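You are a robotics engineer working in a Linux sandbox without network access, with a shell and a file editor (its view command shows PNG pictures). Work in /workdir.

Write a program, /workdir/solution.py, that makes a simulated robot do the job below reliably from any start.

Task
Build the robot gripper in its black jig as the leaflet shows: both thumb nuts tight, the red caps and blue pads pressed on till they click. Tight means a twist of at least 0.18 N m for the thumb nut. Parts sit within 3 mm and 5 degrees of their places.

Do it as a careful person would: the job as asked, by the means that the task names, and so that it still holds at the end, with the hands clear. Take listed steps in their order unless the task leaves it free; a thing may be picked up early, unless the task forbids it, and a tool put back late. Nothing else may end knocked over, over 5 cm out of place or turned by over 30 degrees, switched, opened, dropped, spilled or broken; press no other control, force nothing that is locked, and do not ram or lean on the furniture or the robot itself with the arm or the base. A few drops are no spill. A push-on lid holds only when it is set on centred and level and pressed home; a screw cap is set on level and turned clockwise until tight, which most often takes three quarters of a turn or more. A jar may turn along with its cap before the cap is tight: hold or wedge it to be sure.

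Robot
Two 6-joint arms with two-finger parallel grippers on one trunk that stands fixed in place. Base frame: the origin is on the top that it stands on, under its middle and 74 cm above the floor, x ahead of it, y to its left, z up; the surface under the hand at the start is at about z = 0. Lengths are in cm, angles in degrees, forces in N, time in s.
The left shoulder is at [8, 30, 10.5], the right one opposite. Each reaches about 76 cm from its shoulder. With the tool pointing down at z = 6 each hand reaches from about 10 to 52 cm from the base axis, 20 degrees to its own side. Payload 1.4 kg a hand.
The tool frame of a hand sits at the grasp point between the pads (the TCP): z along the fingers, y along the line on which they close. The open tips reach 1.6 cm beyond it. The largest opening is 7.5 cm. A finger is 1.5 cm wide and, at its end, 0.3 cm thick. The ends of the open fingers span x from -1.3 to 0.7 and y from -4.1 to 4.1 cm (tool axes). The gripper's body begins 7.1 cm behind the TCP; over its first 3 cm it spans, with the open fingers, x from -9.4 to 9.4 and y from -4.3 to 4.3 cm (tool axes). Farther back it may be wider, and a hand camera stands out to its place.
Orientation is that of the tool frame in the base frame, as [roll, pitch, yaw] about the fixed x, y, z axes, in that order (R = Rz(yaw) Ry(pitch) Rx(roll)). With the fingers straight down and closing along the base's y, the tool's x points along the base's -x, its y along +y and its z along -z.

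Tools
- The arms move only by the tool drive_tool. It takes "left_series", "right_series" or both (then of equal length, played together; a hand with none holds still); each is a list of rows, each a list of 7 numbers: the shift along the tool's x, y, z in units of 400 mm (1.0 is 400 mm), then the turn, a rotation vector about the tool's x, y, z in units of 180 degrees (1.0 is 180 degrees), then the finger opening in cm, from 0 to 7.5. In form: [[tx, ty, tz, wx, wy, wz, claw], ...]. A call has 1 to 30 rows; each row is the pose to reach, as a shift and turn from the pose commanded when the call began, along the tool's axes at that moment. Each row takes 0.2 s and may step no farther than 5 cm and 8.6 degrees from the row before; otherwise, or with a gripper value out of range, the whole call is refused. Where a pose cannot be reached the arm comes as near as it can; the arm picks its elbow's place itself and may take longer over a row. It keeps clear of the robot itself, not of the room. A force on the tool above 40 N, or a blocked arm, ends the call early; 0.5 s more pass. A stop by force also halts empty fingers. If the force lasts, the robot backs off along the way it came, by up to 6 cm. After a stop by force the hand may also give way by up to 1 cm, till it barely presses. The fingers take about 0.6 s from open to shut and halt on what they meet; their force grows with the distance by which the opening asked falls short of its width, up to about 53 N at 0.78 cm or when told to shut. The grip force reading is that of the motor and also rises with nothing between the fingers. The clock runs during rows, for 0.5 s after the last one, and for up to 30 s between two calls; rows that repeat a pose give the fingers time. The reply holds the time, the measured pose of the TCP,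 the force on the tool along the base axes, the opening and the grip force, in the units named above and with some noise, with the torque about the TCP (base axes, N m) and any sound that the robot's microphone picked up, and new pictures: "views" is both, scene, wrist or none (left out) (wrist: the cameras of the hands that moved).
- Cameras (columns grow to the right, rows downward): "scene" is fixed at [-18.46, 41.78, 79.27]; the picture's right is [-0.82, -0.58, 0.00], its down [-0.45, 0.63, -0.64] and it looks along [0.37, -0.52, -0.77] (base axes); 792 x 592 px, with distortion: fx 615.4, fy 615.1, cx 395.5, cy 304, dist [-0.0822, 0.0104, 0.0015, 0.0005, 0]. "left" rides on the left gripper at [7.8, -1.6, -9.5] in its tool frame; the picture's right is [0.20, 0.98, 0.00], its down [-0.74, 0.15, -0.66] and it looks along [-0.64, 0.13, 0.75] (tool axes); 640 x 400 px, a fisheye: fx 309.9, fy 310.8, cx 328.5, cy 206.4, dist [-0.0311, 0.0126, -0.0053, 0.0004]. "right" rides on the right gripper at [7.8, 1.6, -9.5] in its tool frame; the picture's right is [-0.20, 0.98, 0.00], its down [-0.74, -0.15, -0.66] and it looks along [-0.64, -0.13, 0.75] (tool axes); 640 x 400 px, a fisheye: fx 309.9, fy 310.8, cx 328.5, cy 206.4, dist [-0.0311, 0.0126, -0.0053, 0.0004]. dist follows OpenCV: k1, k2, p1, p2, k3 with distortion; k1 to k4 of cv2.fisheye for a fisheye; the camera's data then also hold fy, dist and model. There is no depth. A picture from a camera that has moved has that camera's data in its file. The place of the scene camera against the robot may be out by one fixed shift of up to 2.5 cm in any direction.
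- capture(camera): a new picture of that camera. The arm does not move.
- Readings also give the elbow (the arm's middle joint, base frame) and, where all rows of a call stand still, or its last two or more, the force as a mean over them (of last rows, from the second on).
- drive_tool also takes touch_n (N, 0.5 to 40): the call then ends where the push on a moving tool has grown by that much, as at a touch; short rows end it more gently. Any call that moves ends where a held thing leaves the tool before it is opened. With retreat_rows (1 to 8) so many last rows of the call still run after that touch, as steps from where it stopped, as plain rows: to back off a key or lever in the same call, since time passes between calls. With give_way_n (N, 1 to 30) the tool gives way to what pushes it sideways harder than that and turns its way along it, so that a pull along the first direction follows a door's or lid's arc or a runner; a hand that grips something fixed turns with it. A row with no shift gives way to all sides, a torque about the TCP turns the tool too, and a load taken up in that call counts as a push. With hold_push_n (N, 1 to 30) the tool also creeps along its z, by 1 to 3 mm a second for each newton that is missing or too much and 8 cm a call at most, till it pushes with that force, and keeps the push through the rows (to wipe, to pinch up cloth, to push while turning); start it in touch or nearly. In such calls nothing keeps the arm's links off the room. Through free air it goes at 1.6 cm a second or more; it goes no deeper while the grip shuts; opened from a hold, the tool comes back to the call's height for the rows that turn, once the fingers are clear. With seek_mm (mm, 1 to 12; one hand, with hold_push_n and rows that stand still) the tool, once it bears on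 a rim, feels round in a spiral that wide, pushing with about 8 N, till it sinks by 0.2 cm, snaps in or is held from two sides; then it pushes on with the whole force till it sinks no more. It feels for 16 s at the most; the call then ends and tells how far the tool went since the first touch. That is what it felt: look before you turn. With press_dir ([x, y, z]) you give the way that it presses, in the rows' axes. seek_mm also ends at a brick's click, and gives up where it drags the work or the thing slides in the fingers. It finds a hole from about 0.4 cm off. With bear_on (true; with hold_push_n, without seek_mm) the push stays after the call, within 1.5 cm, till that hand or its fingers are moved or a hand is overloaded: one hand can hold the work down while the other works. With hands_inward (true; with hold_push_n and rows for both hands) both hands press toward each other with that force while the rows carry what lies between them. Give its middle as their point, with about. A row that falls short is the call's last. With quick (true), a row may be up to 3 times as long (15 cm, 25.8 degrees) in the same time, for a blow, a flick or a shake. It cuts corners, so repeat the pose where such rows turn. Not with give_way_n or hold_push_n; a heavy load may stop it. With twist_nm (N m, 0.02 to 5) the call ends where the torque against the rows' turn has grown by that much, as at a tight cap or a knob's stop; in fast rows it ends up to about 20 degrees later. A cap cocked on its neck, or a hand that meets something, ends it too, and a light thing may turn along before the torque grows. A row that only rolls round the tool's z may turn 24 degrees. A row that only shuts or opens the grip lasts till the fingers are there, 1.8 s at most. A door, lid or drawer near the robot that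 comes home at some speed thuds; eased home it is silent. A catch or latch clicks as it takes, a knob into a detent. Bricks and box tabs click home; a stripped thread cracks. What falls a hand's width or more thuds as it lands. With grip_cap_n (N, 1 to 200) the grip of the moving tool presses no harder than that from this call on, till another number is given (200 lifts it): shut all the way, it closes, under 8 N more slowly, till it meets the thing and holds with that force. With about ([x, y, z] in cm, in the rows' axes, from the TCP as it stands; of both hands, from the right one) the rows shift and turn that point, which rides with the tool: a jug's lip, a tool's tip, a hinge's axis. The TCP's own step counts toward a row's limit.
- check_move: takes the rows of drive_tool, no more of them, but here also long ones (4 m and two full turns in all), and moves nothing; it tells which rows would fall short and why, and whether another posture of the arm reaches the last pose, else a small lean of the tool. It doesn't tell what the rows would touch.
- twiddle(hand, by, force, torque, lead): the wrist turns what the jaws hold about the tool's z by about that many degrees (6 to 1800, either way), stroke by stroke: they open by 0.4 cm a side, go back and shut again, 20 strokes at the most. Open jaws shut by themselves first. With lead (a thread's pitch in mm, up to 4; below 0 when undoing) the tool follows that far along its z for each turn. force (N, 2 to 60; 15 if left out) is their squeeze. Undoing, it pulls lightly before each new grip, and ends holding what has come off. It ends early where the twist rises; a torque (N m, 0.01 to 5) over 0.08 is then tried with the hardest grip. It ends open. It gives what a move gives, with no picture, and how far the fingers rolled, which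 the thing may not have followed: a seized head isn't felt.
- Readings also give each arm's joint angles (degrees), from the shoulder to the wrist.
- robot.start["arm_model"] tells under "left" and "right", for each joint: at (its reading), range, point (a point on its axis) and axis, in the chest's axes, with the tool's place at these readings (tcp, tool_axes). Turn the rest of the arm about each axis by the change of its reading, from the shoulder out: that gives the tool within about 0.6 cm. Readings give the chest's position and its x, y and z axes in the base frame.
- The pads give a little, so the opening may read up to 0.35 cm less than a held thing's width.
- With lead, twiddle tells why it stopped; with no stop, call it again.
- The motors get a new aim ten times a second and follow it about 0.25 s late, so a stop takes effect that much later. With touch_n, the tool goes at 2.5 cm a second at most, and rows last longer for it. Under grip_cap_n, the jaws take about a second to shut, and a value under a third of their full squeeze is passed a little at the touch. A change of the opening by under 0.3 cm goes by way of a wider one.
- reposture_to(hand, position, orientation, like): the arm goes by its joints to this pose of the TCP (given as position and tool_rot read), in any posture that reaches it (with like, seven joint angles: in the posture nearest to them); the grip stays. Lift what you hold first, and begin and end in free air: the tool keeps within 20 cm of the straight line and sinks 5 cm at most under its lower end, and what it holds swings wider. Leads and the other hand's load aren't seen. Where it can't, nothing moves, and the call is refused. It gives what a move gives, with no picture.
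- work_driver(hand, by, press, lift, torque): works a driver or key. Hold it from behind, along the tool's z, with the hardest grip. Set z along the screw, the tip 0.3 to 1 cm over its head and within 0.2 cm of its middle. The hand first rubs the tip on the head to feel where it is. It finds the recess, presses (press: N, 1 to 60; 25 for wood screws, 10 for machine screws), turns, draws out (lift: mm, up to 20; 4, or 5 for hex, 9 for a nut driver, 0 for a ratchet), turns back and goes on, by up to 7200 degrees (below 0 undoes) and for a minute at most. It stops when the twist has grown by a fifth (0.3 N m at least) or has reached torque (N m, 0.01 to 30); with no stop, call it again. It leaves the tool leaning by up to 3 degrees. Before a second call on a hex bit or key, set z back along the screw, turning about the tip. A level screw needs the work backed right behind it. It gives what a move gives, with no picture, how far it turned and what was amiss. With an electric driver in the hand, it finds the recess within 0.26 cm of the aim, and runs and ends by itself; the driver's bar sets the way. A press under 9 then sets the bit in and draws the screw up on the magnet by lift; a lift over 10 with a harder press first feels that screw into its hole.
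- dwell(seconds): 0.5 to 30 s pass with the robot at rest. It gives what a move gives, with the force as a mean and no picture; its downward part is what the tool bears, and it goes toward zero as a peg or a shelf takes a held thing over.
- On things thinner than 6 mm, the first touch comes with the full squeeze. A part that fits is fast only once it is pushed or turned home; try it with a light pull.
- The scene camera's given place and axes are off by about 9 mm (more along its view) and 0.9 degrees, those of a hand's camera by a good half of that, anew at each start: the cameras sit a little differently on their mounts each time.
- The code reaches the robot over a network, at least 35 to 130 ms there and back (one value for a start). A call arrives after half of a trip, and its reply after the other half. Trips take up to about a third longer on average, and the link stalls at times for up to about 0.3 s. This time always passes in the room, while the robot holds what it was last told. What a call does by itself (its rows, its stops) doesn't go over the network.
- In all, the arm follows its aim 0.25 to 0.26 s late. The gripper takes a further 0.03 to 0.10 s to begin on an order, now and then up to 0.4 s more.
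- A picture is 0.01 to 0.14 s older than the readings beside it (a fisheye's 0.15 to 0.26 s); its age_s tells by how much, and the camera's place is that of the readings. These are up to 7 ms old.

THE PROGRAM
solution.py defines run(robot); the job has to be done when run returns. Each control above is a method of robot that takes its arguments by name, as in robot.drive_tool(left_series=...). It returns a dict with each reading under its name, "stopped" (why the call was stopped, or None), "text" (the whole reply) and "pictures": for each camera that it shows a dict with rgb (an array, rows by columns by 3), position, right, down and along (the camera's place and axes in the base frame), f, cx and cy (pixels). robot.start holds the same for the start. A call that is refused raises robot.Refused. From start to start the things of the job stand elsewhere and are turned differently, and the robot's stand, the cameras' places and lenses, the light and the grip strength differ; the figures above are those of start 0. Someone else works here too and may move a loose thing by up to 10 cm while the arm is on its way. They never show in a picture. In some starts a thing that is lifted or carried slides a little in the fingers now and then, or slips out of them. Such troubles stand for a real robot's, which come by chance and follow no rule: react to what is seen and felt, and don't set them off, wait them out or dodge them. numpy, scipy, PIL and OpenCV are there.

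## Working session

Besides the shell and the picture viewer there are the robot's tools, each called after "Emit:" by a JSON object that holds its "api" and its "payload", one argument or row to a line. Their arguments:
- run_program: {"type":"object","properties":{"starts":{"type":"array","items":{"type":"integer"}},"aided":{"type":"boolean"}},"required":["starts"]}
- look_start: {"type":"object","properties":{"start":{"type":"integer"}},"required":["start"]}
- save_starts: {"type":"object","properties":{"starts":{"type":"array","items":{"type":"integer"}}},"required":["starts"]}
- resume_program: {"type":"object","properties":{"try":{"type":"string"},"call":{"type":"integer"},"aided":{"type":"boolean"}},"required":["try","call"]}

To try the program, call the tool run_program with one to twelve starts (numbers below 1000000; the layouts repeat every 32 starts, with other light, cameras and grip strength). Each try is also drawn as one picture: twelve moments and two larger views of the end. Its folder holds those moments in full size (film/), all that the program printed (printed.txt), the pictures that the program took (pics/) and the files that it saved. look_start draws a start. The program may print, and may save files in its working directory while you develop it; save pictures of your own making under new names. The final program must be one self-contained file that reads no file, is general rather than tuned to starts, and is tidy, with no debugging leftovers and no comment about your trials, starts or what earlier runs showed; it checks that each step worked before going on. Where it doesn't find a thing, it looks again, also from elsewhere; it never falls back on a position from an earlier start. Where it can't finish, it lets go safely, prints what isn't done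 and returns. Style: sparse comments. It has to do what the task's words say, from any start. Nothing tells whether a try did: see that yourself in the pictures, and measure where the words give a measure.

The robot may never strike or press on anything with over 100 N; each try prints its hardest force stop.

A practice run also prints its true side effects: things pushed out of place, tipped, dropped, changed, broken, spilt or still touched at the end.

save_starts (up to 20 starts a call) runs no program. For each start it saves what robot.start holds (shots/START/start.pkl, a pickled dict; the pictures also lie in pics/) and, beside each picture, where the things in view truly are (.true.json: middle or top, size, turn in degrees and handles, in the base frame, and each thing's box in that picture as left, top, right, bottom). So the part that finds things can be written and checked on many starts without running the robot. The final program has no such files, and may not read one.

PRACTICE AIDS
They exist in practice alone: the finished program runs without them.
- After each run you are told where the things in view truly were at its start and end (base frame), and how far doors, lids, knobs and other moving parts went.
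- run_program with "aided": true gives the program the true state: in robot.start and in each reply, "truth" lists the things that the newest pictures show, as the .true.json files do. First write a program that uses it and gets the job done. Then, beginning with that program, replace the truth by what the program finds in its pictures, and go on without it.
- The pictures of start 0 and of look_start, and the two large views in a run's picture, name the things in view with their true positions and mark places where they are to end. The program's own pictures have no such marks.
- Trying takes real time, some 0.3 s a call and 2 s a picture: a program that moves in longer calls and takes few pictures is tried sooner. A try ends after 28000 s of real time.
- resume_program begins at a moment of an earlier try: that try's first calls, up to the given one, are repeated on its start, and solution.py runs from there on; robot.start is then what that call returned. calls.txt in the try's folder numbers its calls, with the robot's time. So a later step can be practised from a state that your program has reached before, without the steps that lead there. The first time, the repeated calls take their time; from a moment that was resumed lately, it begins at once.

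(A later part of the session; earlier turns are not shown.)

```bash
cd /workdir && cat src/0_head.txt src/a_geom.py src/b_cam.py src/d_models.py src/e_calib.py
```

```text
"""Builds the gripper kit in its jig, in the leaflet's order.

Parts are found by fitting their outlines to the hand cameras' pictures. The arms are calibrated on
the jig, and every pick and every insertion is aimed anew from a close look.
"""
from contextlib import suppress
from functools import lru_cache
from itertools import product

import cv2
import numpy as np
from scipy import ndimage
from scipy.spatial import ConvexHull
from scipy.spatial.distance import cdist
from scipy.spatial.transform import Rotation

rad, deg, norm = np.radians, np.degrees, np.linalg.norm


# ---------------------------------------------------------------- poses (cm, degrees)

def shift(x=0.0, y=0.0, z=0.0):
    T = np.eye(4)
    T[:3, 3] = x, y, z
    return T


def turn(axis, angle):
    c, s = np.cos(rad(angle)), np.sin(rad(angle))
    i, j = (axis + 1) % 3, (axis + 2) % 3
    T = np.eye(4)
    T[i, i], T[i, j], T[j, i], T[j, j] = c, -s, s, c
    return T


def flat(x, y, yaw=0.0, z=0.0):
    return shift(x, y, z) @ turn(2, yaw)


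def inv(T):
    out = np.eye(4)
    out[:3, :3] = T[:3, :3].T
    out[:3, 3] = -T[:3, :3].T @ T[:3, 3]
    return out


def apply(T, points):
    return np.asarray(points, float) @ T[:3, :3].T + T[:3, 3]


def from_vec(v):
    T = np.eye(4)
    T[:3, :3] = cv2.Rodrigues(rad(np.asarray(v[3:6], float)))[0]
    T[:3, 3] = v[:3]
    return T


def to_vec(T):
    return np.r_[T[:3, 3], Rotation.from_matrix(T[:3, :3]).as_rotvec(degrees=True)]


def yaw_of(T):
    return deg(np.arctan2(T[1, 0], T[0, 0]))


def tilt_of(T):
    return deg(np.arccos(min(1.0, abs(T[2, 2]))))


def wrap(angle, period=360.0):
    return (angle + period / 2) % period - period / 2


def heading(angle):
    return np.array([np.cos(rad(angle)), np.sin(rad(angle))])


DOWN = turn(1, 180)


def tool_pose(p, yaw, pitch=0.0, roll=0.0):
    """Fingers down; the camera looks towards `yaw`, and `pitch` swings the fingers that way."""
    return shift(*p) @ turn(2, yaw) @ turn(0, roll) @ turn(1, -pitch) @ DOWN


# ---------------------------------------------------------------- arm kinematics

UPPER, FORE, WRIST, HAND = 26.4, (24.5, 6.0), 7.4, (4.4, 0.0, 16.63)


class Chain:
    """One arm's links. Joints: azimuth, shoulder, elbow, wrist pitch, wrist lean, roll."""

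    def __init__(self, side):
        self.base = np.array([6.0, 30.0 * side, 10.5])
        swing = sorted((148.0 * side, -173.0 * side))
        self.low = np.array([swing[0], -88, 2, -88, -88, -118.0])
        self.high = np.array([swing[1], 118, 175, 88, 88, 118.0])

    def frames(self, q):
        f1 = shift(*self.base) @ turn(2, q[0])
        f2 = f1 @ shift(2) @ turn(1, q[1])
        f3 = f2 @ shift(z=UPPER) @ turn(1, q[2] - 90)
        f4 = f3 @ shift(FORE[0], 0, FORE[1]) @ turn(1, q[3] - 90)
        f5 = f4 @ shift(z=-WRIST) @ turn(0, q[4])
        f6 = f5 @ turn(2, q[5])
        return np.array([f1, f2, f3, f4, f5, f6, f6 @ DOWN @ shift(*HAND)])

    def fk(self, q):
        return self.frames(q)[-1]

    def ik(self, T):
        p = T[:3, 3] - T[:3, :3] @ HAND - self.base
        azimuth = deg(np.arctan2(p[1], p[0]))
        R = turn(2, -azimuth) @ T @ DOWN
        pitch = np.arctan2(R[0, 2], R[2, 2])
        lean, roll = -np.arcsin(np.clip(R[1, 2], -1, 1)), np.arctan2(R[1, 0], R[1, 1])
        r, z = np.hypot(p[0], p[1]) - 2 + WRIST * np.sin(pitch), p[2] + WRIST * np.cos(pitch)
        fore, d = np.hypot(*FORE), np.hypot(r, z)
        if not 5 < d < UPPER + fore:
            return None
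        shoulder = np.arctan2(r, z) - np.arccos((UPPER ** 2 + d * d - fore ** 2) / (2 * UPPER * d))
        elbow = np.pi - np.arccos((UPPER ** 2 + fore ** 2 - d * d) / (2 * UPPER * fore)) + np.arctan2(FORE[1], FORE[0])
        return np.r_[azimuth, deg([shoulder, elbow, pitch + np.pi - shoulder - elbow, lean, roll])]

    def slack(self, q):
        """Degrees left to the nearest joint limit or to a stretched elbow."""
        return -90.0 if q is None else min((q - self.low).min(), (self.high - q).min(), q[2] - 26)


# ---------------------------------------------------------------- cameras

class Lens:
    def __init__(self, picture):
        self.f = np.array([picture["f"], picture["fy"]])
        self.c = np.array([picture["cx"], picture["cy"]])
        self.k = np.asarray(picture["dist"], float)
        self.fisheye = picture["model"] == "fisheye"
        self.size = picture["rgb"].shape[1::-1]

    def project(self, p):
        x, y, z = p[..., 0], p[..., 1], p[..., 2]
        k = self.k
        if self.fisheye:
            r = np.hypot(x, y) + 1e-9
            t = np.minimum(np.arctan2(r, z), 1.6)
            s = t * t
            g = t * (1 + s * (k[0] + s * (k[1] + s * (k[2] + s * k[3])))) / r
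            return np.stack([x * g, y * g], -1) * self.f + self.c
        z = np.maximum(z, 1e-3)
        x, y = x / z, y / z
        s = np.minimum(x * x + y * y, 1.5)
        g = 1 + s * (k[0] + s * (k[1] + s * k[4]))
        return np.stack([x * g + 2 * k[2] * x * y + k[3] * (s + 2 * x * x),
                         y * g + 2 * k[3] * x * y + k[2] * (s + 2 * y * y)], -1) * self.f + self.c

    def shows(self, uv, margin=4):
        ok = (uv > margin).all(-1) & (uv < np.array(self.size) - 1 - margin).all(-1)
        return ok & (norm(uv - self.c, axis=-1) < 312 - margin) if self.fisheye else ok

    def rays(self, pixels):
        pixels = np.asarray(pixels, float)
        K = np.array([[self.f[0], 0, self.c[0]], [0, self.f[1], self.c[1]], [0, 0, 1]])
        undo = cv2.fisheye.undistortPoints if self.fisheye else cv2.undistortPoints
        xy = undo(pixels.reshape(-1, 1, 2), K, self.k).reshape(pixels.shape)
        d = np.concatenate([xy, np.ones_like(xy[..., :1])], -1)
        return d / norm(d, axis=-1, keepdims=True)


def camera_pose(position, right, along):
    T = shift(*position)
    T[:3, :3] = Rotation.from_matrix(np.array([right, np.cross(along, right), along], float).T).as_matrix()
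    return T


def camera_mount(side):
    return camera_pose((7.8, -1.6 * side, -9.4), (0.2028 * side, 0.9792, 0), (-0.6433, 0.1333 * side, 0.7539))


def read_pose(reply, hand):
    T = shift(*reply[hand + "_position"])
    T[:3, :3] = Rotation.from_euler("xyz", reply[hand + "_tool_rot"], degrees=True).as_matrix()
    return T


def sample(image, pixels):
    p = pixels.reshape(-1, 2).astype(np.float32)
    n = len(p)
    p = np.vstack([p, np.zeros((-n % 512, 2), np.float32)]).reshape(-1, 512, 2)
    out = cv2.remap(image, p, None, cv2.INTER_LINEAR, borderMode=cv2.BORDER_REPLICATE)
    return out.reshape(-1, *image.shape[2:])[:n].reshape(pixels.shape[:-1] + image.shape[2:])


# ---------------------------------------------------------------- the kit

PALM_Y, KNUCKLE, POSTS = -5.66, (3.735, 1.69), ((0.0, 0.0), (3.105, -1.2))
HOLES, STUD, PEGS = ((1.6, 1.505), (4.705, 0.305)), (2.92, -1.385), ((1.553, -0.6), (0.0, 2.78))
PITCH, BLADE_Y = 3.6, 6.04


def both(points):
    return [(m * x, y) for x, y in points for m in (1, -1)]


def jig_shape():
    s = Shape(0.3).prism(rounded(-9.477, 9.477, -10.722, 10.722, 0.66), -0.83, 0, kind=DARK, crease=False)
    for m in (1, -1):
        s.mark(rounded(m * 3.734 - 0.851, m * 3.734 + 0.851, 2.52, 9.4, 0.31), 0, LINE)
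        s.mark(stadium((m * 3.738, 1.682), (m * 6.846, 0.495), 0.947), 0, LINE)
        bar = (5.921, 0.35), (5.986, 0.6), (6.28, 0.6)
        s.hull([(m * x, PALM_Y + y, z) for y in (-2.55, 2.55) for x, z in bar], BRIGHT, False)
        for k in (1, -1):
            bar = (2.594, 0.35), (2.765, 0.6), (2.973, 0.6)
            s.hull([(m * x, PALM_Y + k * y, z) for x in (3.61, 5.865) for y, z in bar], BRIGHT, False)
            s.mark(arc((m * 8.322, k * 9.57), 0.458, n=12), 0.27, BRIGHT)
    for peg in both(np.add(PEGS, KNUCKLE)):
        s.mark(arc(peg, 0.29, n=10), 0.605, BRIGHT)
    s.mark(np.array([(-1.2, -8.3), (-1.2, -9.043), (1.2, -9.043), (1.2, -8.3)]), 0, LINE, False)
    return s.done()


def palm_shape():
    outline = rounded(-5.785, 5.785, -2.487, 2.487, 0.49)
    s = Shape().prism(outline, 0, 1.39, drawn=False).mark(outline, 1.39)
    s.prism(rounded(-1.56, 1.56, -2.49, -1.755, 0), 1.39, 2.38)
    s.prism(rounded(-0.9, 0.9, -3.3, -2.49, 0), 0.1, 2.0, drawn=False)
    for hole in both(HOLES):
        s.mark(arc(hole, 0.497), 1.39)
    for stud in both([STUD]):
        s.post(stud, 0.61, 1.39, 2.43).post(stud, 0.296, 2.43, 4.0)
    return s.done()


def finger_shape(m):
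    posts = np.multiply(POSTS, (m, 1))
    s = Shape().prism(stadium(*posts, 0.895), 0.03, 1.34).prism(rounded(-0.8, 0.8, 0, 4.28, 0), 0.03, 1.34)
    s.prism(rounded(-0.8, 0.8, 4.28, 7.6, 0), 0.03, 0.55).prism(rounded(-0.24, 0.24, 5.03, 7.05, 0), 0.55, 1.84)
    for post, peg in zip(posts, np.multiply(PEGS, (m, 1))):
        s.post(post, 0.393, 1.34, 3.27, 0.08).mark(arc(peg, 0.352), 1.34)
    return s.done()


def cover_shape():
    s = Shape().prism(rounded(-5.78, 5.78, -2.485, 2.485, 0.51), 0.05, 0.76, crease=False)
    for hole, r in zip(both([*HOLES, STUD]), (0.46, 0.46, 0.46, 0.46, 0.365, 0.365)):
        s.mark(arc(hole, r), 0.76)
    return s.done()


def link_shape():
    s = Shape().prism(stadium((0, -3.115), (0, 3.115), 0.777), 0.08, 0.9, crease=False)
    return s.mark(arc((0, 3.112), 0.465), 0.9).mark(arc((0, -3.112), 0.465), 0.9).done()


def rack_shape():
    outline = rounded(-6.99, 6.99, -1.795, 1.795, 0.48)
    s = Shape().prism(outline, 0, 1.6, drawn=False).mark(outline, 1.6)
    for k in range(4):
        s.mark(arc(((k - 1.5) * PITCH, 0), 0.555), 1.6)
    return s.done()


def leaflet_shape(half=21.0):
    s = Shape(1.0).hull([(x, y, z) for x in (-half, half) for y, z in ((0, 0), (15, 26), (20, 0))], drawn=False)
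    s.prism(rounded(-half, half, -1, 0, 0), 0, 0.8, drawn=False)
    face = turn(0, 60)
    s.mark(rounded(-half, half, 0, 30, 0), 0.05, plane=face)
    s.mark(rounded(10.78, 19.56, 1.54, 11.6, 0), 0.05, DARK, plane=face)
    for left in (-19.6, 18.8), (-9.5, 17.5), (0.5, 17.6), (10.6, 17.7), (-19.6, 4.3), (-9.5, 4.1), (0.5, 5.7):
        s.mark(np.add(left, [(0, 0), (5.9, -1.85), (9, 2.8), (3.1, 4.65)]), 0.05, DARK, plane=face)
    return s.done()


@lru_cache(None)
def jaw_shape(opening):
    s = Shape()
    rings = ((0.6, -0.6), (0, 0.27), 1.31), ((0.6, -2.91), (0.07, 0.755), -1.35), ((0.63, -6.75), (0.35, 2.46), -5.5)
    for m in (1, -1):
        tip, neck, root = ([(x, m * (opening / 2 + y), z) for x in xs for y in ys] for xs, ys, z in rings)
        s.hull(tip + neck, DARK, False).hull(neck + root, DARK, False)
    half = max(4.4, opening / 2 + 3)
    return s.prism(rounded(-11, 0.9, -half, half, 0), -10, -5.3, drawn=False).done()


SHAPES = {
    "jig": jig_shape(), "palm": palm_shape(), "right finger": finger_shape(1), "left finger": finger_shape(-1),
    "cover": cover_shape(), "link": link_shape(), "rack": rack_shape(), "leaflet": leaflet_shape(),
    "pin": Shape().post((0, 0), 0.385, 0, 3.28, 0.08).mark(arc((0, 0), 0.32, n=14), 3.28).done(),
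    "pad": Shape().prism(rounded(-0.752, 0.752, -1.502, 1.502, 0.19), 0.08, 1.86, crease=False).done(),
    "cap": Shape().post((0, 0), 0.735, 0.08, 1.22, crease=False).done(),
    "nut": Shape().post((0, 0), 1.26, 0.56, 1.48, crease=False).post((0, 0), 0.7, 0, 0.56, drawn=False)
                  .mark(arc((0, 0), 0.33), 1.48).done(),
}


# ---------------------------------------------------------------- calibration

JIG = shift(z=0.8)
MASSES = ((1, (0, 0, 13), 1.0), (2, (12, 0, 6), 0.9), (3, (2, 0, -5), 0.4), (5, (0, 0, -5), 1.05))
AXES = 2, 1, 1, 1, 0, 2


def twists(frames, axes, T):
    """How a turn of one degree about each of these axes moves T, in T's own frame."""
    a = np.array([f[:3, k] for f, k in zip(frames, axes)])
    arm = T[:3, 3] - np.array([f[:3, 3] for f in frames])
    return np.c_[rad(np.cross(a, arm)) @ T[:3, :3], a @ T[:3, :3]].T


def carried(A, B):
    """Turns a small move of frame A into the move of B, which rides on it (each in its own frame)."""
    return np.c_[np.r_[B[:3, :3].T @ A[:3, :3], np.zeros((3, 3))], twists([A] * 3, range(3), B)]


class Calibration:
    """Finds where the robot stands in the jig's frame, and for each arm what its readings leave out.

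    An arm has 6 joint offsets, 3 sags, 6 plays, 6 numbers for its camera's mount and 5 for its foot.
    """

    MEAN = np.r_[np.zeros(6), 0.0, 0.0, 0.5, -0.1, [-0.04] * 5, np.zeros(11)]
    SIGMA = np.r_[2.5, 2, 2, 4, 3, 3, 0.3, 0.3, 0.5, [0.05] * 6, 0.6, 0.6, 0.6, 1, 1, 1, 0.5, 0.5, 0.5, 0.7, 0.7]
    LOOSE = np.array([0.07, 0.05, 0.05, 0.1, 0.1, 0.1])

    def __init__(self):
        self.chains = Chain(1), Chain(-1)
        self.mean = np.r_[self.MEAN, self.MEAN, 0, 0, 0]
        self.prior = sure(*self.SIGMA, *self.SIGMA, 3, 3, 5)
        self.cov, self.sights = np.linalg.inv(self.prior), []
        self.adopt(self.mean.copy())

    def own(self, i):
        return self.x[26 * i:26 * i + 26]

    def adopt(self, x):
        self.x, self.stand = x, flat(*x[-3:])
        self.mounts = [camera_mount(1 - 2 * i) @ from_vec(self.own(i)[15:21]) for i in (0, 1)]
        bases = [shift(*chain.base[:2]) for chain in self.chains]
        self.feet = [self.stand @ b @ from_vec(np.r_[self.own(i)[21:], 0]) @ inv(b) for i, b in enumerate(bases)]

    def expect_jig(self, pose):
        """Start from this place of the jig in the robot's base frame."""
        stand = inv(flat(*pose[:2, 3], yaw_of(pose)))
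        self.mean[-3:] = *stand[:2, 3], yaw_of(stand)
        self.adopt(np.r_[self.x[:-3], self.mean[-3:]])

    def terms(self, i, q, lash):
        frames = self.chains[i].frames(q)
        sag = np.zeros((6, 3))
        for link, centre, mass in MASSES:
            for j in range(1, min(link, 3) + 1):
                lever = (apply(frames[link], centre) - frames[j][:3, 3]) @ frames[0][:3, 0]
                sag[j, j - 1] += 0.0981 * mass * lever
        return np.c_[np.eye(6), sag, np.diag(lash)]

    def error(self, i, q, lash):
        return self.terms(i, q, lash) @ self.own(i)[:15]

    def tool(self, i, q, lash):
        return self.feet[i] @ self.chains[i].fk(q + self.error(i, q, lash))

    def joints_for(self, i, tool, lash=np.zeros(6)):
        """The joint readings at which the tool truly has this pose."""
        true = self.chains[i].ik(inv(self.feet[i]) @ tool)
        return None if true is None else true - self.error(i, true - self.own(i)[:6], lash)

    def jacobians(self, i, q, terms, seen):
        """Where a thing seen from the camera lies, and how joints and parameters move it."""
        frames = self.feet[i] @ self.chains[i].frames(q + terms @ self.own(i)[:15])
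        camera = frames[-1] @ self.mounts[i]
        place = camera @ seen
        by_joint = twists(frames[:6], AXES, place)
        by_foot = carried(self.feet[i] @ shift(*self.chains[i].base[:2]), place)[:, :5]
        J = np.zeros((6, len(self.x)))
        J[:, 26 * i:26 * i + 26] = np.c_[by_joint @ terms, carried(camera, place), by_foot]
        J[:, -3:] = carried(shift(*self.stand[:3, 3]), place)[:, [0, 1, 5]]
        return place, (by_joint * self.LOOSE ** 2) @ by_joint.T, J

    def doubt(self, i, q, lash, seen):
        """Covariance of a thing's place in the camera's frame, as the arm's model gives it."""
        _, loose, J = self.jacobians(i, q, self.terms(i, q, lash), seen)
        return J @ self.cov @ J.T + loose + 1e-4 * np.eye(6)

    def learn(self, what, i, q, lash, fit):
        """`what` was seen: the jig, the hand's own jaws, or a thing lying on the table."""
        cov = np.linalg.inv(fit.info + 1e-3 * np.eye(6)) + np.diag([4e-4] * 3 + [4e-3] * 3)
        self.sights.append((what, i, q, self.terms(i, q, lash), fit.pose, cov))
        for _ in range(2 if len(self.sights) < 8 else 1):
            H = self.improve()
        if len(self.sights) >= 36:
            self.prior, self.mean, self.sights = H, self.x.copy(), []

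    def improve(self):
        H, g = self.prior.copy(), self.prior @ (self.mean - self.x)
        for what, i, q, terms, seen, cov in self.sights:
            place, loose, J = self.jacobians(i, q, terms, seen)
            rows = slice(0, 6)
            if what == "jaws":
                J *= np.isin(np.arange(len(self.x)) - 26 * i, range(15, 21))
                gap = to_vec(inv(self.mounts[i] @ seen))
            elif what == "jig":
                cov, gap = cov + loose, to_vec(inv(place) @ JIG)
            else:
                rows = slice(2, 5)
                cov, gap = 2 * cov + loose, to_vec(inv(place) @ flat(*place[:2, 3], yaw_of(place)))
            J, gap, cov = J[rows], gap[rows], cov[rows, rows]
            W = np.linalg.inv(cov) / (1 + gap @ np.linalg.solve(cov + J @ self.cov @ J.T, gap) / 25)
            H += J.T @ W @ J
            g += J.T @ W @ gap
        self.cov = np.linalg.inv(H)
        self.adopt(self.x + self.cov @ g)
        return H
```

```bash
cd /workdir && cat src/c_edges.py; cat mk.sh mkfinal.sh exp/e10.py
```

```text
# ---------------------------------------------------------------- shapes and their outlines

PAD = 64
ANY, DARK, BRIGHT, LINE = 0, 1, -1, 2   # what lies inside an edge; LINE is a thin bright mark


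def arc(centre, r, a0=0.0, a1=360.0, n=20):
    return np.asarray(centre) + r * heading(np.linspace(a0, a1, n, endpoint=a1 - a0 < 360)).T


def rounded(x0, x1, y0, y1, r):
    corners = (x1 - r, y1 - r), (x0 + r, y1 - r), (x0 + r, y0 + r), (x1 - r, y0 + r)
    return np.vstack([arc(c, r, 90 * i, 90 * i + 90, 5 if r else 1) for i, c in enumerate(corners)])


def stadium(a, b, r):
    way = deg(np.arctan2(b[1] - a[1], b[0] - a[0]))
    return np.vstack([arc(b, r, way - 90, way + 90, 11), arc(a, r, way + 90, way + 270, 11)])


def lifted(outline, z):
    return np.c_[outline, np.full(len(outline), float(z))]


class Shape:
    """Convex solids and surface marks, with points sampled along their edges."""

    def __init__(self, step=0.2):
        self.step = step
        self.solids, self.corners, self.rows = [], [], []

    def edge(self, a, b, na, nb, kind, crease):
        length = norm(b - a)
        n = max(1, int(length / self.step + 0.37))
        for t in (np.arange(n) + 0.5) / n:
            self.rows.append([*(a + t * (b - a)), *((b - a) / length), *na, *nb,
                              kind, crease, length / n / 0.2, len(self.solids)])

    def hull(self, points, kind=ANY, crease=True, drawn=True):
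        hull = ConvexHull(points)
        p, normals = hull.points, hull.equations[:, :3]
        edges = {}
        for i, face in enumerate(hull.simplices):
            for k, j in enumerate(hull.neighbors[i]):
                if i < j and normals[i] @ normals[j] < 0.9999:
                    edges[tuple(sorted(np.delete(face, k)))] = normals[i], normals[j]
        for (a, b), (na, nb) in sorted(edges.items()) if drawn else ():
            self.edge(p[a], p[b], na, nb, kind, crease and na @ nb < 0.5)
        self.solids.append(np.unique(hull.equations.round(5), axis=0))
        self.corners.append(p[hull.vertices])
        return self

    def prism(self, outline, z0, z1, **how):
        return self.hull(np.vstack([lifted(outline, z0), lifted(outline, z1)]), **how)

    def post(self, centre, r, z0, z1, taper=0.0, **how):
        rings = [lifted(arc(centre, r), z0), lifted(arc(centre, r), z1 - taper)]
        return self.hull(np.vstack(rings + [lifted(arc(centre, r - taper), z1)] * (taper > 0)), **how)

    def mark(self, outline, z, kind=ANY, closed=True, plane=np.eye(4)):
        p, up = apply(plane, lifted(outline, z)), plane[:3, 2]
        for a, b in zip(p, np.roll(p, -1, 0)) if closed else zip(p, p[1:]):
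            self.edge(a, b, np.cross(b - a, up) / norm(b - a), up, kind, 2)
        return self

    def done(self):
        r = np.array(self.rows).reshape(-1, 16)
        keep = np.ones(len(r), bool)
        for i, planes in enumerate(self.solids):
            for a, b in ((r[:, 6:9], r[:, 9:12]), (r[:, 9:12], r[:, 6:9])):
                inside = ((r[:, :3] + 0.06 * a - 0.03 * b) @ planes[:, :3].T + planes[:, 3] < 0).all(1)
                keep &= ~inside | (r[:, 15] == i) | (r[:, 13] == 2)
        r = r[keep]
        self.p, self.t, self.na, self.nb = r[:, :3], r[:, 3:6], r[:, 6:9], r[:, 9:12]
        self.kind, self.crease, self.weight = r[:, 12], r[:, 13], r[:, 14]
        self.planes = np.vstack(self.solids)
        self.starts = np.cumsum([0] + [len(s) for s in self.solids[:-1]])
        self.points = np.vstack(self.corners)
        self.centre = (self.points.min(0) + self.points.max(0)) / 2
        self.radius = norm(self.points - self.centre, axis=1).max()
        return self

    def distance(self, points):
        """A lower bound of each point's distance from the shape; below zero inside it."""
        return np.maximum.reduceat(points @ self.planes[:, :3].T + self.planes[:, 3], self.starts, 1).min(1)

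    def hides(self, eye, points, grow=-0.02):
        """Which of the points this shape hides from the eye (both in its own frame)."""
        at_eye = self.planes[:, :3] @ eye + self.planes[:, 3] - grow
        at_point = points @ self.planes[:, :3].T + self.planes[:, 3] - grow
        cross = at_eye / (at_eye - at_point + 1e-12)
        enter = np.where(at_eye > 0, np.where(at_point > 0, 2.0, cross), 0.0)
        leave = np.where((at_eye <= 0) & (at_point > 0), cross, 1.0)
        return (np.maximum.reduceat(enter, self.starts, 1) < np.minimum.reduceat(leave, self.starts, 1)).any(1)


class Picture:
    def __init__(self, picture):
        self.rgb = picture["rgb"]
        self.lens = Lens(picture)
        self.given = camera_pose(picture["position"], picture["right"], picture["along"])
        mix = np.array([[0.33, 0.45, 0.22], [0.9, -0.9, 0.0], [0.45, 0.45, -0.9]], np.float32)
        self.colour = cv2.transform(cv2.GaussianBlur(self.rgb.astype(np.float32), (0, 0), 0.6), mix)
        self.maps = None

    def edge_maps(self):
        """How much of an edge each pixel lies on or beside, for twelve directions."""
        if self.maps is None:
            scale = np.sqrt(self.colour[..., :1] / 100 + 0.2) * 8
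            gx, gy = (cv2.Sobel(self.colour, -1, *d) / scale for d in ((1, 0), (0, 1)))
            xx, xy, yy = (cv2.GaussianBlur((a * b).sum(2), (0, 0), 0.8) for a, b in ((gx, gx), (gx, gy), (gy, gy)))
            strength = np.maximum(((xx - yy) ** 2 + 4 * xy ** 2) ** 0.25 - 1.5, 0)
            strength /= strength + 4
            double = np.arctan2(2 * xy, xx - yy)
            self.maps = np.zeros((12, strength.shape[0] + 2 * PAD, strength.shape[1] + 2 * PAD), np.float32)
            for k in range(12):
                m = strength * np.maximum(np.cos(double - np.float32(k * np.pi / 6)), 0) ** 2
                self.maps[k, PAD:-PAD, PAD:-PAD] = cv2.GaussianBlur(cv2.dilate(m, np.ones((2, 2))), (0, 0), 1.0)
        return self.maps


class Trace:
    """The edges of a shape that a picture should show, and the picture's edges near them.

    `pose` and the poses of the `blockers` (shape, pose, margin) are in the camera's frame.
    """

    def __init__(self, picture, shape, pose, blockers=(), every=1):
        self.picture = picture
        eye = inv(pose)[:3, 3]
        sight = eye - shape.p
        fa, fb = (shape.na * sight).sum(1), (shape.nb * sight).sum(1)
        rim = (fa * fb < 0) & (shape.crease < 2)
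        drawn = rim | (shape.crease == 1) & (fa > 0) & (fb > 0) | (shape.crease == 2) & (fb > 0)
        i = np.flatnonzero(drawn)[::every]
        self.whole = shape.weight[i].sum()
        i = i[picture.lens.shows(picture.lens.project(apply(pose, shape.p[i])))]
        i = i[~shape.hides(eye, shape.p[i])]
        for other, place, margin in blockers:
            back = inv(place)
            i = i[~other.hides(back[:3, 3], apply(back @ pose, shape.p[i]), margin)]
        self.index, self.p, self.weight, self.rim = i, shape.p[i], shape.weight[i], rim[i]
        mark = shape.crease[i] == 2
        self.kind = np.where(self.rim | mark, shape.kind[i], ANY)
        self.uv = self.pixels(pose)
        along = picture.lens.project(apply(pose, self.p + 0.01 * shape.t[i])) - self.uv
        self.along = along / (norm(along, axis=1, keepdims=True) + 1e-9)
        self.normal = self.along[:, ::-1] * (1, -1)
        out = shape.na[i] + shape.nb[i] * ~mark[:, None]
        out = picture.lens.project(apply(pose, self.p + 0.01 * out)) - self.uv
        self.normal *= np.where((out * self.normal).sum(1) < 0, -1, 1)[:, None]
        self.ways = np.round(np.arctan2(self.normal[:, 1], self.normal[:, 0]) * 12 / np.pi).astype(int) % 12
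        self.weight = self.weight * np.clip(norm(along, axis=1) * 100 * norm(sight[i], axis=1)
                                            / picture.lens.f[0], 0, 1)

    def pixels(self, pose):
        return self.picture.lens.project(apply(pose, self.p))

    def slide(self, reach):
        """The shift in the picture that lays the outline best on edges, and its score."""
        maps = self.picture.edge_maps()
        total = np.zeros((2 * reach + 1, 2 * reach + 1), np.float32)
        for k, (u, v), w in zip(self.ways, np.round(self.uv + 0.5).astype(int) + PAD, self.weight.astype(np.float32)):
            total += w * maps[k, v - reach:v + reach + 1, u - reach:u + reach + 1]
        v, u = np.unravel_index(total.argmax(), total.shape)
        return np.array([u - reach, v - reach], float), total[v, u] / (self.weight.sum() + 1)

    def scores(self, uv):
        """How well the outline lies on edges for each set of pixels."""
        u, v = np.moveaxis(np.clip(np.round(uv + 0.5), -PAD, self.picture.lens.size).astype(int) + PAD, -1, 0)
        return self.picture.edge_maps()[self.ways, v, u] @ self.weight / (self.weight.sum() + 1)

    def profile(self, reach):
        """Edge strength at whole pixels along each normal."""
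        s = np.arange(-reach - 2, reach + 3)
        at = self.uv[:, None] + s[:, None] * self.normal[:, None]
        c = sum(sample(self.picture.colour, at + k * self.along[:, None]) for k in (-1.2, 0, 1.2)) / 3
        slope = (c[:, 3:-1] - c[:, 1:-3]) / 2
        light = c[..., 0]
        ridge = light[:, 2:-2] - np.maximum(light[:, :-4], light[:, 4:]) / 2 - (light[:, :-4] + light[:, 4:]) / 4
        kind = self.kind[:, None]
        strength = np.where(kind == ANY, norm(slope, axis=2), np.where(kind == LINE, ridge, slope[..., 0] * kind))
        return strength, np.sqrt(light[:, 2:-2] / 100 + 0.2)

    def search(self, reach):
        strength, scale = self.profile(reach + 1)
        a, b, c = strength[:, :-2], strength[:, 1:-1], strength[:, 2:]
        peak = np.where((b > a) & (b >= c), b / scale[:, 1:-1], 0)
        place = np.arange(-reach, reach + 1) + 0.5 * (a - c) / np.minimum(a - 2 * b + c, -1e-6)
        best = np.argsort(-peak, axis=1)[:, :4]
        self.offsets = np.clip(np.take_along_axis(place, best, 1), -reach - 1, reach + 1)
        peak = np.maximum(np.take_along_axis(peak, best, 1) - 1.5, 0)
        self.strengths = peak / (peak + 5) * np.sqrt(peak / (peak[:, :1] + 1e-6))
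        return self

    def moved(self, pose):
        return ((self.pixels(pose) - self.uv) * self.normal).sum(1)

    def match(self, moved, spread):
        """Each point's distance to its likely edge, and how likely that edge is."""
        gap = self.offsets - moved[:, None]
        like = self.strengths * np.exp(-0.5 * (gap / spread) ** 2)
        total = like.sum(1)
        return (like * gap).sum(1) / (total + 1e-9), total / (total + 0.15)

    def support(self, pose):
        """The share of the outline in view that lies on an edge of the picture."""
        return float(self.weight @ self.match(self.moved(pose), 0.8)[1] / (self.weight.sum() + 1e-9))


class Fit:
    """A shape's pose in a camera's frame, refined on the picture's edges.

    `prior` and `info` are inverse covariances of a small move in the shape's own frame.
    """

    def __init__(self, picture, shape, pose, prior, blockers=(), reaches=(6, 3), mean=None):
        mean = pose if mean is None else mean
        steps = np.diag([0.01, 0.01, 0.01, 0.1, 0.1, 0.1])
        self.info, self.support, self.seen, self.pose = np.zeros((6, 6)), 0.0, 0.0, pose
        for reach in reaches:
            trace = Trace(picture, shape, pose, blockers)
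            self.whole = trace.whole + 1e-9
            if len(trace.p) < 6:
                return
            trace.search(reach)
            J = np.stack([trace.moved(pose @ from_vec(d)) / d.sum() for d in steps], 1)
            for spread in np.geomspace(reach / 2, max(0.7, reach / 6), 6):
                gap, trust = trace.match(trace.moved(pose), spread)
                w = trace.weight * trust * 0.5 / max(1.0, spread)
                self.info = J.T @ (J * w[:, None])
                pull = J.T @ (w * gap) - prior @ to_vec(inv(mean) @ pose)
                pose = pose @ from_vec(np.linalg.solve(self.info + prior, pull))
        self.pose, self.support, self.seen = pose, trace.support(pose), trace.weight.sum()


def sure(*sigmas):
    return np.diag(1 / np.square(np.array(sigmas, float)))


def panned(picture, pose, uv, step):
    """The pose after a turn about the camera that moves pixel uv by step."""
    a, b = picture.lens.rays([uv, uv + step])
    return from_vec(np.r_[0, 0, 0, deg(np.cross(a, b))]) @ pose
#!/bin/bash
# mk.sh exp/eN.py : dev build
cat src/[a-y]_*.py > geom.py; cat geom.py devsrc/log.py $1 > solution.py; python -c "import solution"
#!/bin/bash
# the tidy single file
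cat src/0_head.txt src/[a-z]_*.py | grep -v '#DBG$' > ${1:-solution.py}; python -c "import ast,sys;ast.parse(open('${1:-solution.py}').read())"
WANTED=["palm","left finger","right finger","rack","cover"]+["link"]*4+["nut","pad"]*2+["cap"]*4
def body(robot):
    s=restore(robot,Builder)
    if s is None:
        s=Builder(robot);s.steps=leaflet_steps();s.get_ready(WANTED);checkpoint(s)
    try: s.build(s.steps)
    except Trouble as t: return "GAVE UP %s %s"%(s.steps[0],t)
    finally: s.stand_back()
    return "DONE"
def run(robot): harness(robot,body)
```

```bash
cd /workdir && ls runs | tail -14; cat t_oor2.py; cat rp.py; cat dry.py; cat devsrc/log.py
```

```text
019_start3
019_start9
020_start224
020_start226
020_start227
020_start229
020_start231
020_start233
020_start235
020_start237
020_start239
020_start244
020_start247
020_start248
from rp import *
out=[]
for d in sorted(glob.glob('runs/01[789]_*')+glob.glob('runs/020_*')):
    r=Run(d); s=ck(os.path.basename(d),-1)
    for n,nm,kw,rep,t in r.log['calls']:
        if nm!='drive_tool': continue
        h='left' if 'left_series' in kw else 'right'
        a=s.arms[h=='right']
        a.q=a.chain.ik(read_pose(rep,h)); a.other.q=a.other.chain.ik(read_pose(rep,a.other.name)); a.other.width=rep[a.other.name+'_grip_width']
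        if norm(a.reading[:2,3]-a.other.chain.base[:2])>99: continue
        balls=a.balls(a.q,rep[h+'_grip_width']); own,hand,moving=balls[:7],balls[13:],balls[2:]
        ar=a.surroundings(); np_=len(POLE_BALLS)
        g=lambda a,b:(cdist(a[:, :3], b[:, :3]) - a[:, 3:] - b[:, 3])
        C=g(moving,ar[np_:])
        if C.min()<9: out.append((C.min(),'other arm' in rep['text'],d[5:],n,np.unravel_index(C.argmin(),C.shape),a.q,a.other.q,g(balls[7:14],ar[np_+4:np_+9]).min()))
last=set()
for o in sorted(out,key=lambda o:o[0]):
    key=(o[2],o[1],tuple(o[4]))
    if key in last or (o[0]>5 and not o[1]): continue
    last.add(key); print('  %.2f'%o[0],o[1],o[2],o[3],[int(o[4][0])+2,int(o[4][1])],o[5].round(),o[6].round()[:3],'%.1f'%o[7])
from geom import *
import pickle,json,glob,os,time,sys
from collections import Counter
np.set_printoptions(precision=2,suppress=True,linewidth=200)
def loadpic(fn):
    d=json.load(open(fn[:-4]+'.json')); d['rgb']=cv2.imread(fn)[:,:,::-1].copy(); return d
class Run:
    def __init__(s,name):
        s.dir=name if os.path.isdir(name) else sorted(glob.glob(f'/workdir/runs/{name}'))[-1]
        s.log=pickle.load(open(s.dir+'/log.pkl','rb'))
        files=sorted((f for f in glob.glob(s.dir+'/pics/*.png') if not os.path.basename(f).startswith('000')),key=lambda f:int(os.path.basename(f).split('_')[0]))
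        s.files={}
        tags=[]
        for n,name,kw,r,t in s.log['calls']:
            if name=='capture': tags.append((n,kw['camera']))
            elif kw.get('views')=='wrist': tags+= [(n,h) for h in ('left','right') if h+'_series' in kw]
        files=files[len(files)-len(tags):]
        s.files=dict(zip(tags,files)); s.calls={c[0]:c for c in s.log['calls']}
    def pic(s,tag): return loadpic(s.files[tag])
    def scout(s):
        class R: pass
        r=R(); r.start=dict(s.log['calls'][0][3]); r.start['pictures']={c:loadpic(f'{s.dir}/pics/000_{c}.png') for c in ('scene','left','right') if os.path.exists(f'{s.dir}/pics/000_{c}.png')}
        sc=Scout(r); sc.cal.adopt(s.log['x']); sc.cal.cov=s.log['cov']; sc.cal.prior=np.linalg.inv(sc.cal.cov); sc.cal.mean=sc.cal.x.copy(); return sc
    def view(s,sc,k):
        tag,state,width,x,held=s.log['views'][k]
        arm=sc.arms[state[0]]; rep=dict(s.calls[tag[0]][3]); rep['pictures']={tag[1]:s.pic(tag)}
        arm.note(rep); arm.other.note(rep); arm.lash=state[2]; arm.held=held and Thing(*held)
        v=View(arm); v.tag=tag; return v
def sheet(ims,cols,fn='v/a.png'):
    H=max(i.shape[0] for i in ims);W=max(i.shape[1] for i in ims)
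    ims=[cv2.copyMakeBorder(np.ascontiguousarray(i),0,H-i.shape[0],0,W-i.shape[1],0) for i in ims]
    while len(ims)%cols: ims.append(np.zeros_like(ims[0]))
    cv2.imwrite(fn,np.vstack([np.hstack(ims[i:i+cols]) for i in range(0,len(ims),cols)])[:,:,::-1])
import geom
Thing.__setstate__=lambda t,d:(t.__dict__.update(d),setattr(t,'shape',SHAPES[t.kind])) and None
class _U(pickle.Unpickler):
    def persistent_load(s,n): return getattr(geom,n,None) or geom.Scout
def cks(name):
    d=sorted(glob.glob(f'/workdir/runs/{name}'))[-1]
    return sorted(glob.glob(d+'/ck_*.pkl'),key=lambda f:int(f.split('_')[-1][:-4]))
def ck(name,k=0): return _U(open(cks(name)[k],'rb')).load()
WANTED=["palm","left finger","right finger","rack","cover"]+["link"]*4+["nut","pad"]*2+["cap"]*4
# planning dry run on stored maps: perfect arm, perfect sight
import os; os.environ['OPENBLAS_NUM_THREADS']='1'
from t_why import *
import geom, io, contextlib, traceback
geom.checkpoint=lambda *a:None
class Rob:
    class Refused(Exception): pass
    def __init__(s,b):
        s.b=b; s.rows=s.calls=s.pics=0; s.state={'stopped':None,'text':'','time':0}
        for a in b.arms: s.set(a.name,a.reading,a.width)
        s.start=s.state; s.next_width=None
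    def set(s,h,T,w): s.state={**s.state,h+'_position':list(T[:3,3]),h+'_tool_rot':list(Rotation.from_matrix(T[:3,:3]).as_euler('xyz',degrees=True)),h+'_grip_width':w,h+'_torque':[0,0,.4],'stopped':None}
    def drive_tool(s,views=None,**kw):
        s.calls+=1; s.pics+=views=='wrist'
        for h in ('left','right'):
            if h+'_series' in kw:
                R=np.array(kw[h+'_series']);s.rows+=len(R);P=[np.eye(4)]+[from_vec(r[:6]*(40,40,40,180,180,180)) for r in R]
                d=np.array([to_vec(inv(a)@b) for a,b in zip(P,P[1:])]);assert norm(d[:,:3],axis=1).max()<5 and norm(d[:,3:],axis=1).max()<8.6,d
                T=read_pose(s.state,h)@P[-1]
                if 'hold_push_n' in kw: T=T@shift(*np.array(kw['press_dir'])*s.sink)
                s.set(h,T,R[-1,6] or s.next_width)
        if 'twist_nm' in kw: return {**s.state,'stopped':'twist'}
        return s.state
class V:
    def __init__(s,arm): s.arm=arm
    def find_parts(s): pass
geom.View=V
class Dry(Builder):
    def sight(s,view,thing): return thing
    def feel_held(s,view,m=0): s.robot.sink=0; return 0
    def sight_jig(s,view,o=()): pass
    def inspect(s,view,thing): return True
    def take_hold(s,arm,grasp,thing,tool): s.robot.next_width=grasp.width; s.robot.sink=.45; super().take_hold(arm,grasp,thing,tool)
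    def put_down(s,*a): s.relays+=1; super().put_down(*a)
    def push_home(s,arm,tool):
        s.robot.sink=arm.tool[2,3]-tool[2,3]; arm.press(4); return True
    def tighten(s,n):
        nut=s.part('nut',n); hands=[NutHand(a,nut) for a in s.arms]; s.spans+=[[int(h.first-h.last) for h in hands]]
        hand=max(hands,key=lambda h:min(h.first-h.last,150)-40*h.arm.resting); arm=hand.arm
        s.park(arm.other); arm.travel(hand.at(hand.first-30,1.4),hand.WIDE); s.robot.next_width=2.5; hand.screw_down(); arm.rise(2.5)
if __name__=='__main__':
  for n in map(int,sys.argv[1:]):
    s=load(n); s.__class__=Dry; s.tried=Counter(); s.robot=Rob(s); s.relays=0; s.spans=[]
    for a in s.arms: a.robot=s.robot; a.heard=''
    steps=leaflet_steps(); t=time.process_time(); f=io.StringIO()
    try:
        with contextlib.redirect_stdout(f): s.build(steps); s.stand_back()
    except Exception: print(traceback.format_exc()[-600:])
    txt=f.getvalue(); open('v/dry%d.txt'%n,'w').write(txt)
    print(n,'left',steps[:1],'relays',s.relays,'spans',s.spans,'calls',s.robot.calls,'rows',s.robot.rows,'cpu %.0f'%(time.process_time()-t),[l.split('TROUBLE')[1][:50] for l in txt.splitlines() if 'TROUBLE' in l][:4],flush=True)


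# ================================================================ dev harness
import pickle, time, traceback, os
LOG = dict(calls=[], fits=[], views=[], notes=[])
class Tap:
    def __init__(s, robot):
        s.robot, s.start, s.Refused, s.n = robot, robot.start, robot.Refused, 0
    def __getattr__(s, name):
        def call(**kw):
            t = time.time(); r = getattr(s.robot, name)(**kw); s.n += 1
            for cam, p in (r.get("pictures") or {}).items(): p["tag"] = (s.n, cam)
            LOG["calls"].append((s.n, name, kw, {k: v for k, v in r.items() if k != "pictures"}, time.time() - t))
            return r
        return call
_pi, _ti, _ts, _vi = Picture.__init__, Trace.__init__, Trace.support, View.__init__
def pinit(s, p): _pi(s, p); s.tag = p.get("tag", (0, None))
def tinit(s, picture, shape, *a, **k): _ti(s, picture, shape, *a, **k); s.shape = shape
def tsup(t, pose):
    v = _ts(t, pose); kind = next((n for n, x in SHAPES.items() if x is t.shape), "jaws")
    LOG["fits"].append((t.picture.tag, kind, pose, v, t.weight.sum(), t.pixels(pose).astype(np.float16), t.match(t.moved(pose), 0.8)[1].astype(np.float16)))
    return v
def vinit(s, arm):
    _vi(s, arm); LOG["views"].append((s.picture.tag, s.state, arm.width, s.cal.x.copy(), arm.held and (arm.held.kind, arm.held.pose)))
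Picture.__init__, Trace.__init__, Trace.support, View.__init__ = pinit, tinit, tsup, vinit
np.set_printoptions(precision=2, suppress=True, linewidth=200)
def harness(robot, body):
    tap = Tap(robot); t0 = time.time()
    import contextlib
    cv2.setNumThreads(1)
    with open("dbg.txt", "w") as f, contextlib.redirect_stdout(f):
        try: res = body(tap)
        except Exception: traceback.print_exc(file=sys.stdout); res = "CRASH " + traceback.format_exc()[-100:]
        print("\nRESULT", res)
    print(res, end="")
    import resource; print(" mem", resource.getrusage(0).ru_maxrss // 1024, "calls", tap.n, "cpu %.0f real %.0f" % (time.process_time(), time.time() - t0), "sim", LOG["calls"] and LOG["calls"][-1][3].get("time"))
    pickle.dump(LOG, open("log.pkl", "wb"))

Thing.__getstate__ = lambda t: {k: v for k, v in t.__dict__.items() if k not in ("fit", "shape")}
def _tset(t, d): t.__dict__.update(d); t.shape = SHAPES[t.kind]
Thing.__setstate__ = _tset
Arm.__getstate__ = lambda a: {k: v for k, v in a.__dict__.items() if k not in ("robot", "reply")}
Scout.__getstate__ = lambda a: {k: v for k, v in a.__dict__.items() if k not in ("robot",)}
import sys, io, types
class _P(pickle.Pickler):
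    def persistent_id(s, o): return o.__name__ if isinstance(o, type) and globals().get(o.__name__) is o and o.__module__ == __name__ else None
class _U(pickle.Unpickler):
    def persistent_load(s, n): return globals()[n]
def checkpoint(s, name=""):
    n = s.robot.n + getattr(s, "n0", 0); s.n_at = n; print(" @%d" % n, end="")
    _P(open("ck_%d.pkl" % n, "wb")).dump(s); sys.stdout.flush()
    LOG["notes"].append((n, "ck", name)); LOG["x"], LOG["cov"], LOG["leaflet"] = s.cal.x, s.cal.cov, s.bench.leaflet.pose
def restore(robot, cls):
    if robot.start["time"] == 0: return None
    s = _U(open(open("/workdir/resume.txt").read().strip(), "rb")).load(); s.__class__ = cls
    s.robot, s.n0 = robot, s.n_at
    for a in s.arms: a.robot = robot; a.note(robot.start)
    return s
def _one_thread():
    import ctypes
        lib = ctypes.CDLL(line)
        for f in ("scipy_openblas_set_num_threads64_", "scipy_openblas_set_num_threads", "openblas_set_num_threads"):
            if hasattr(lib, f): getattr(lib, f)(1)
_one_thread()
```

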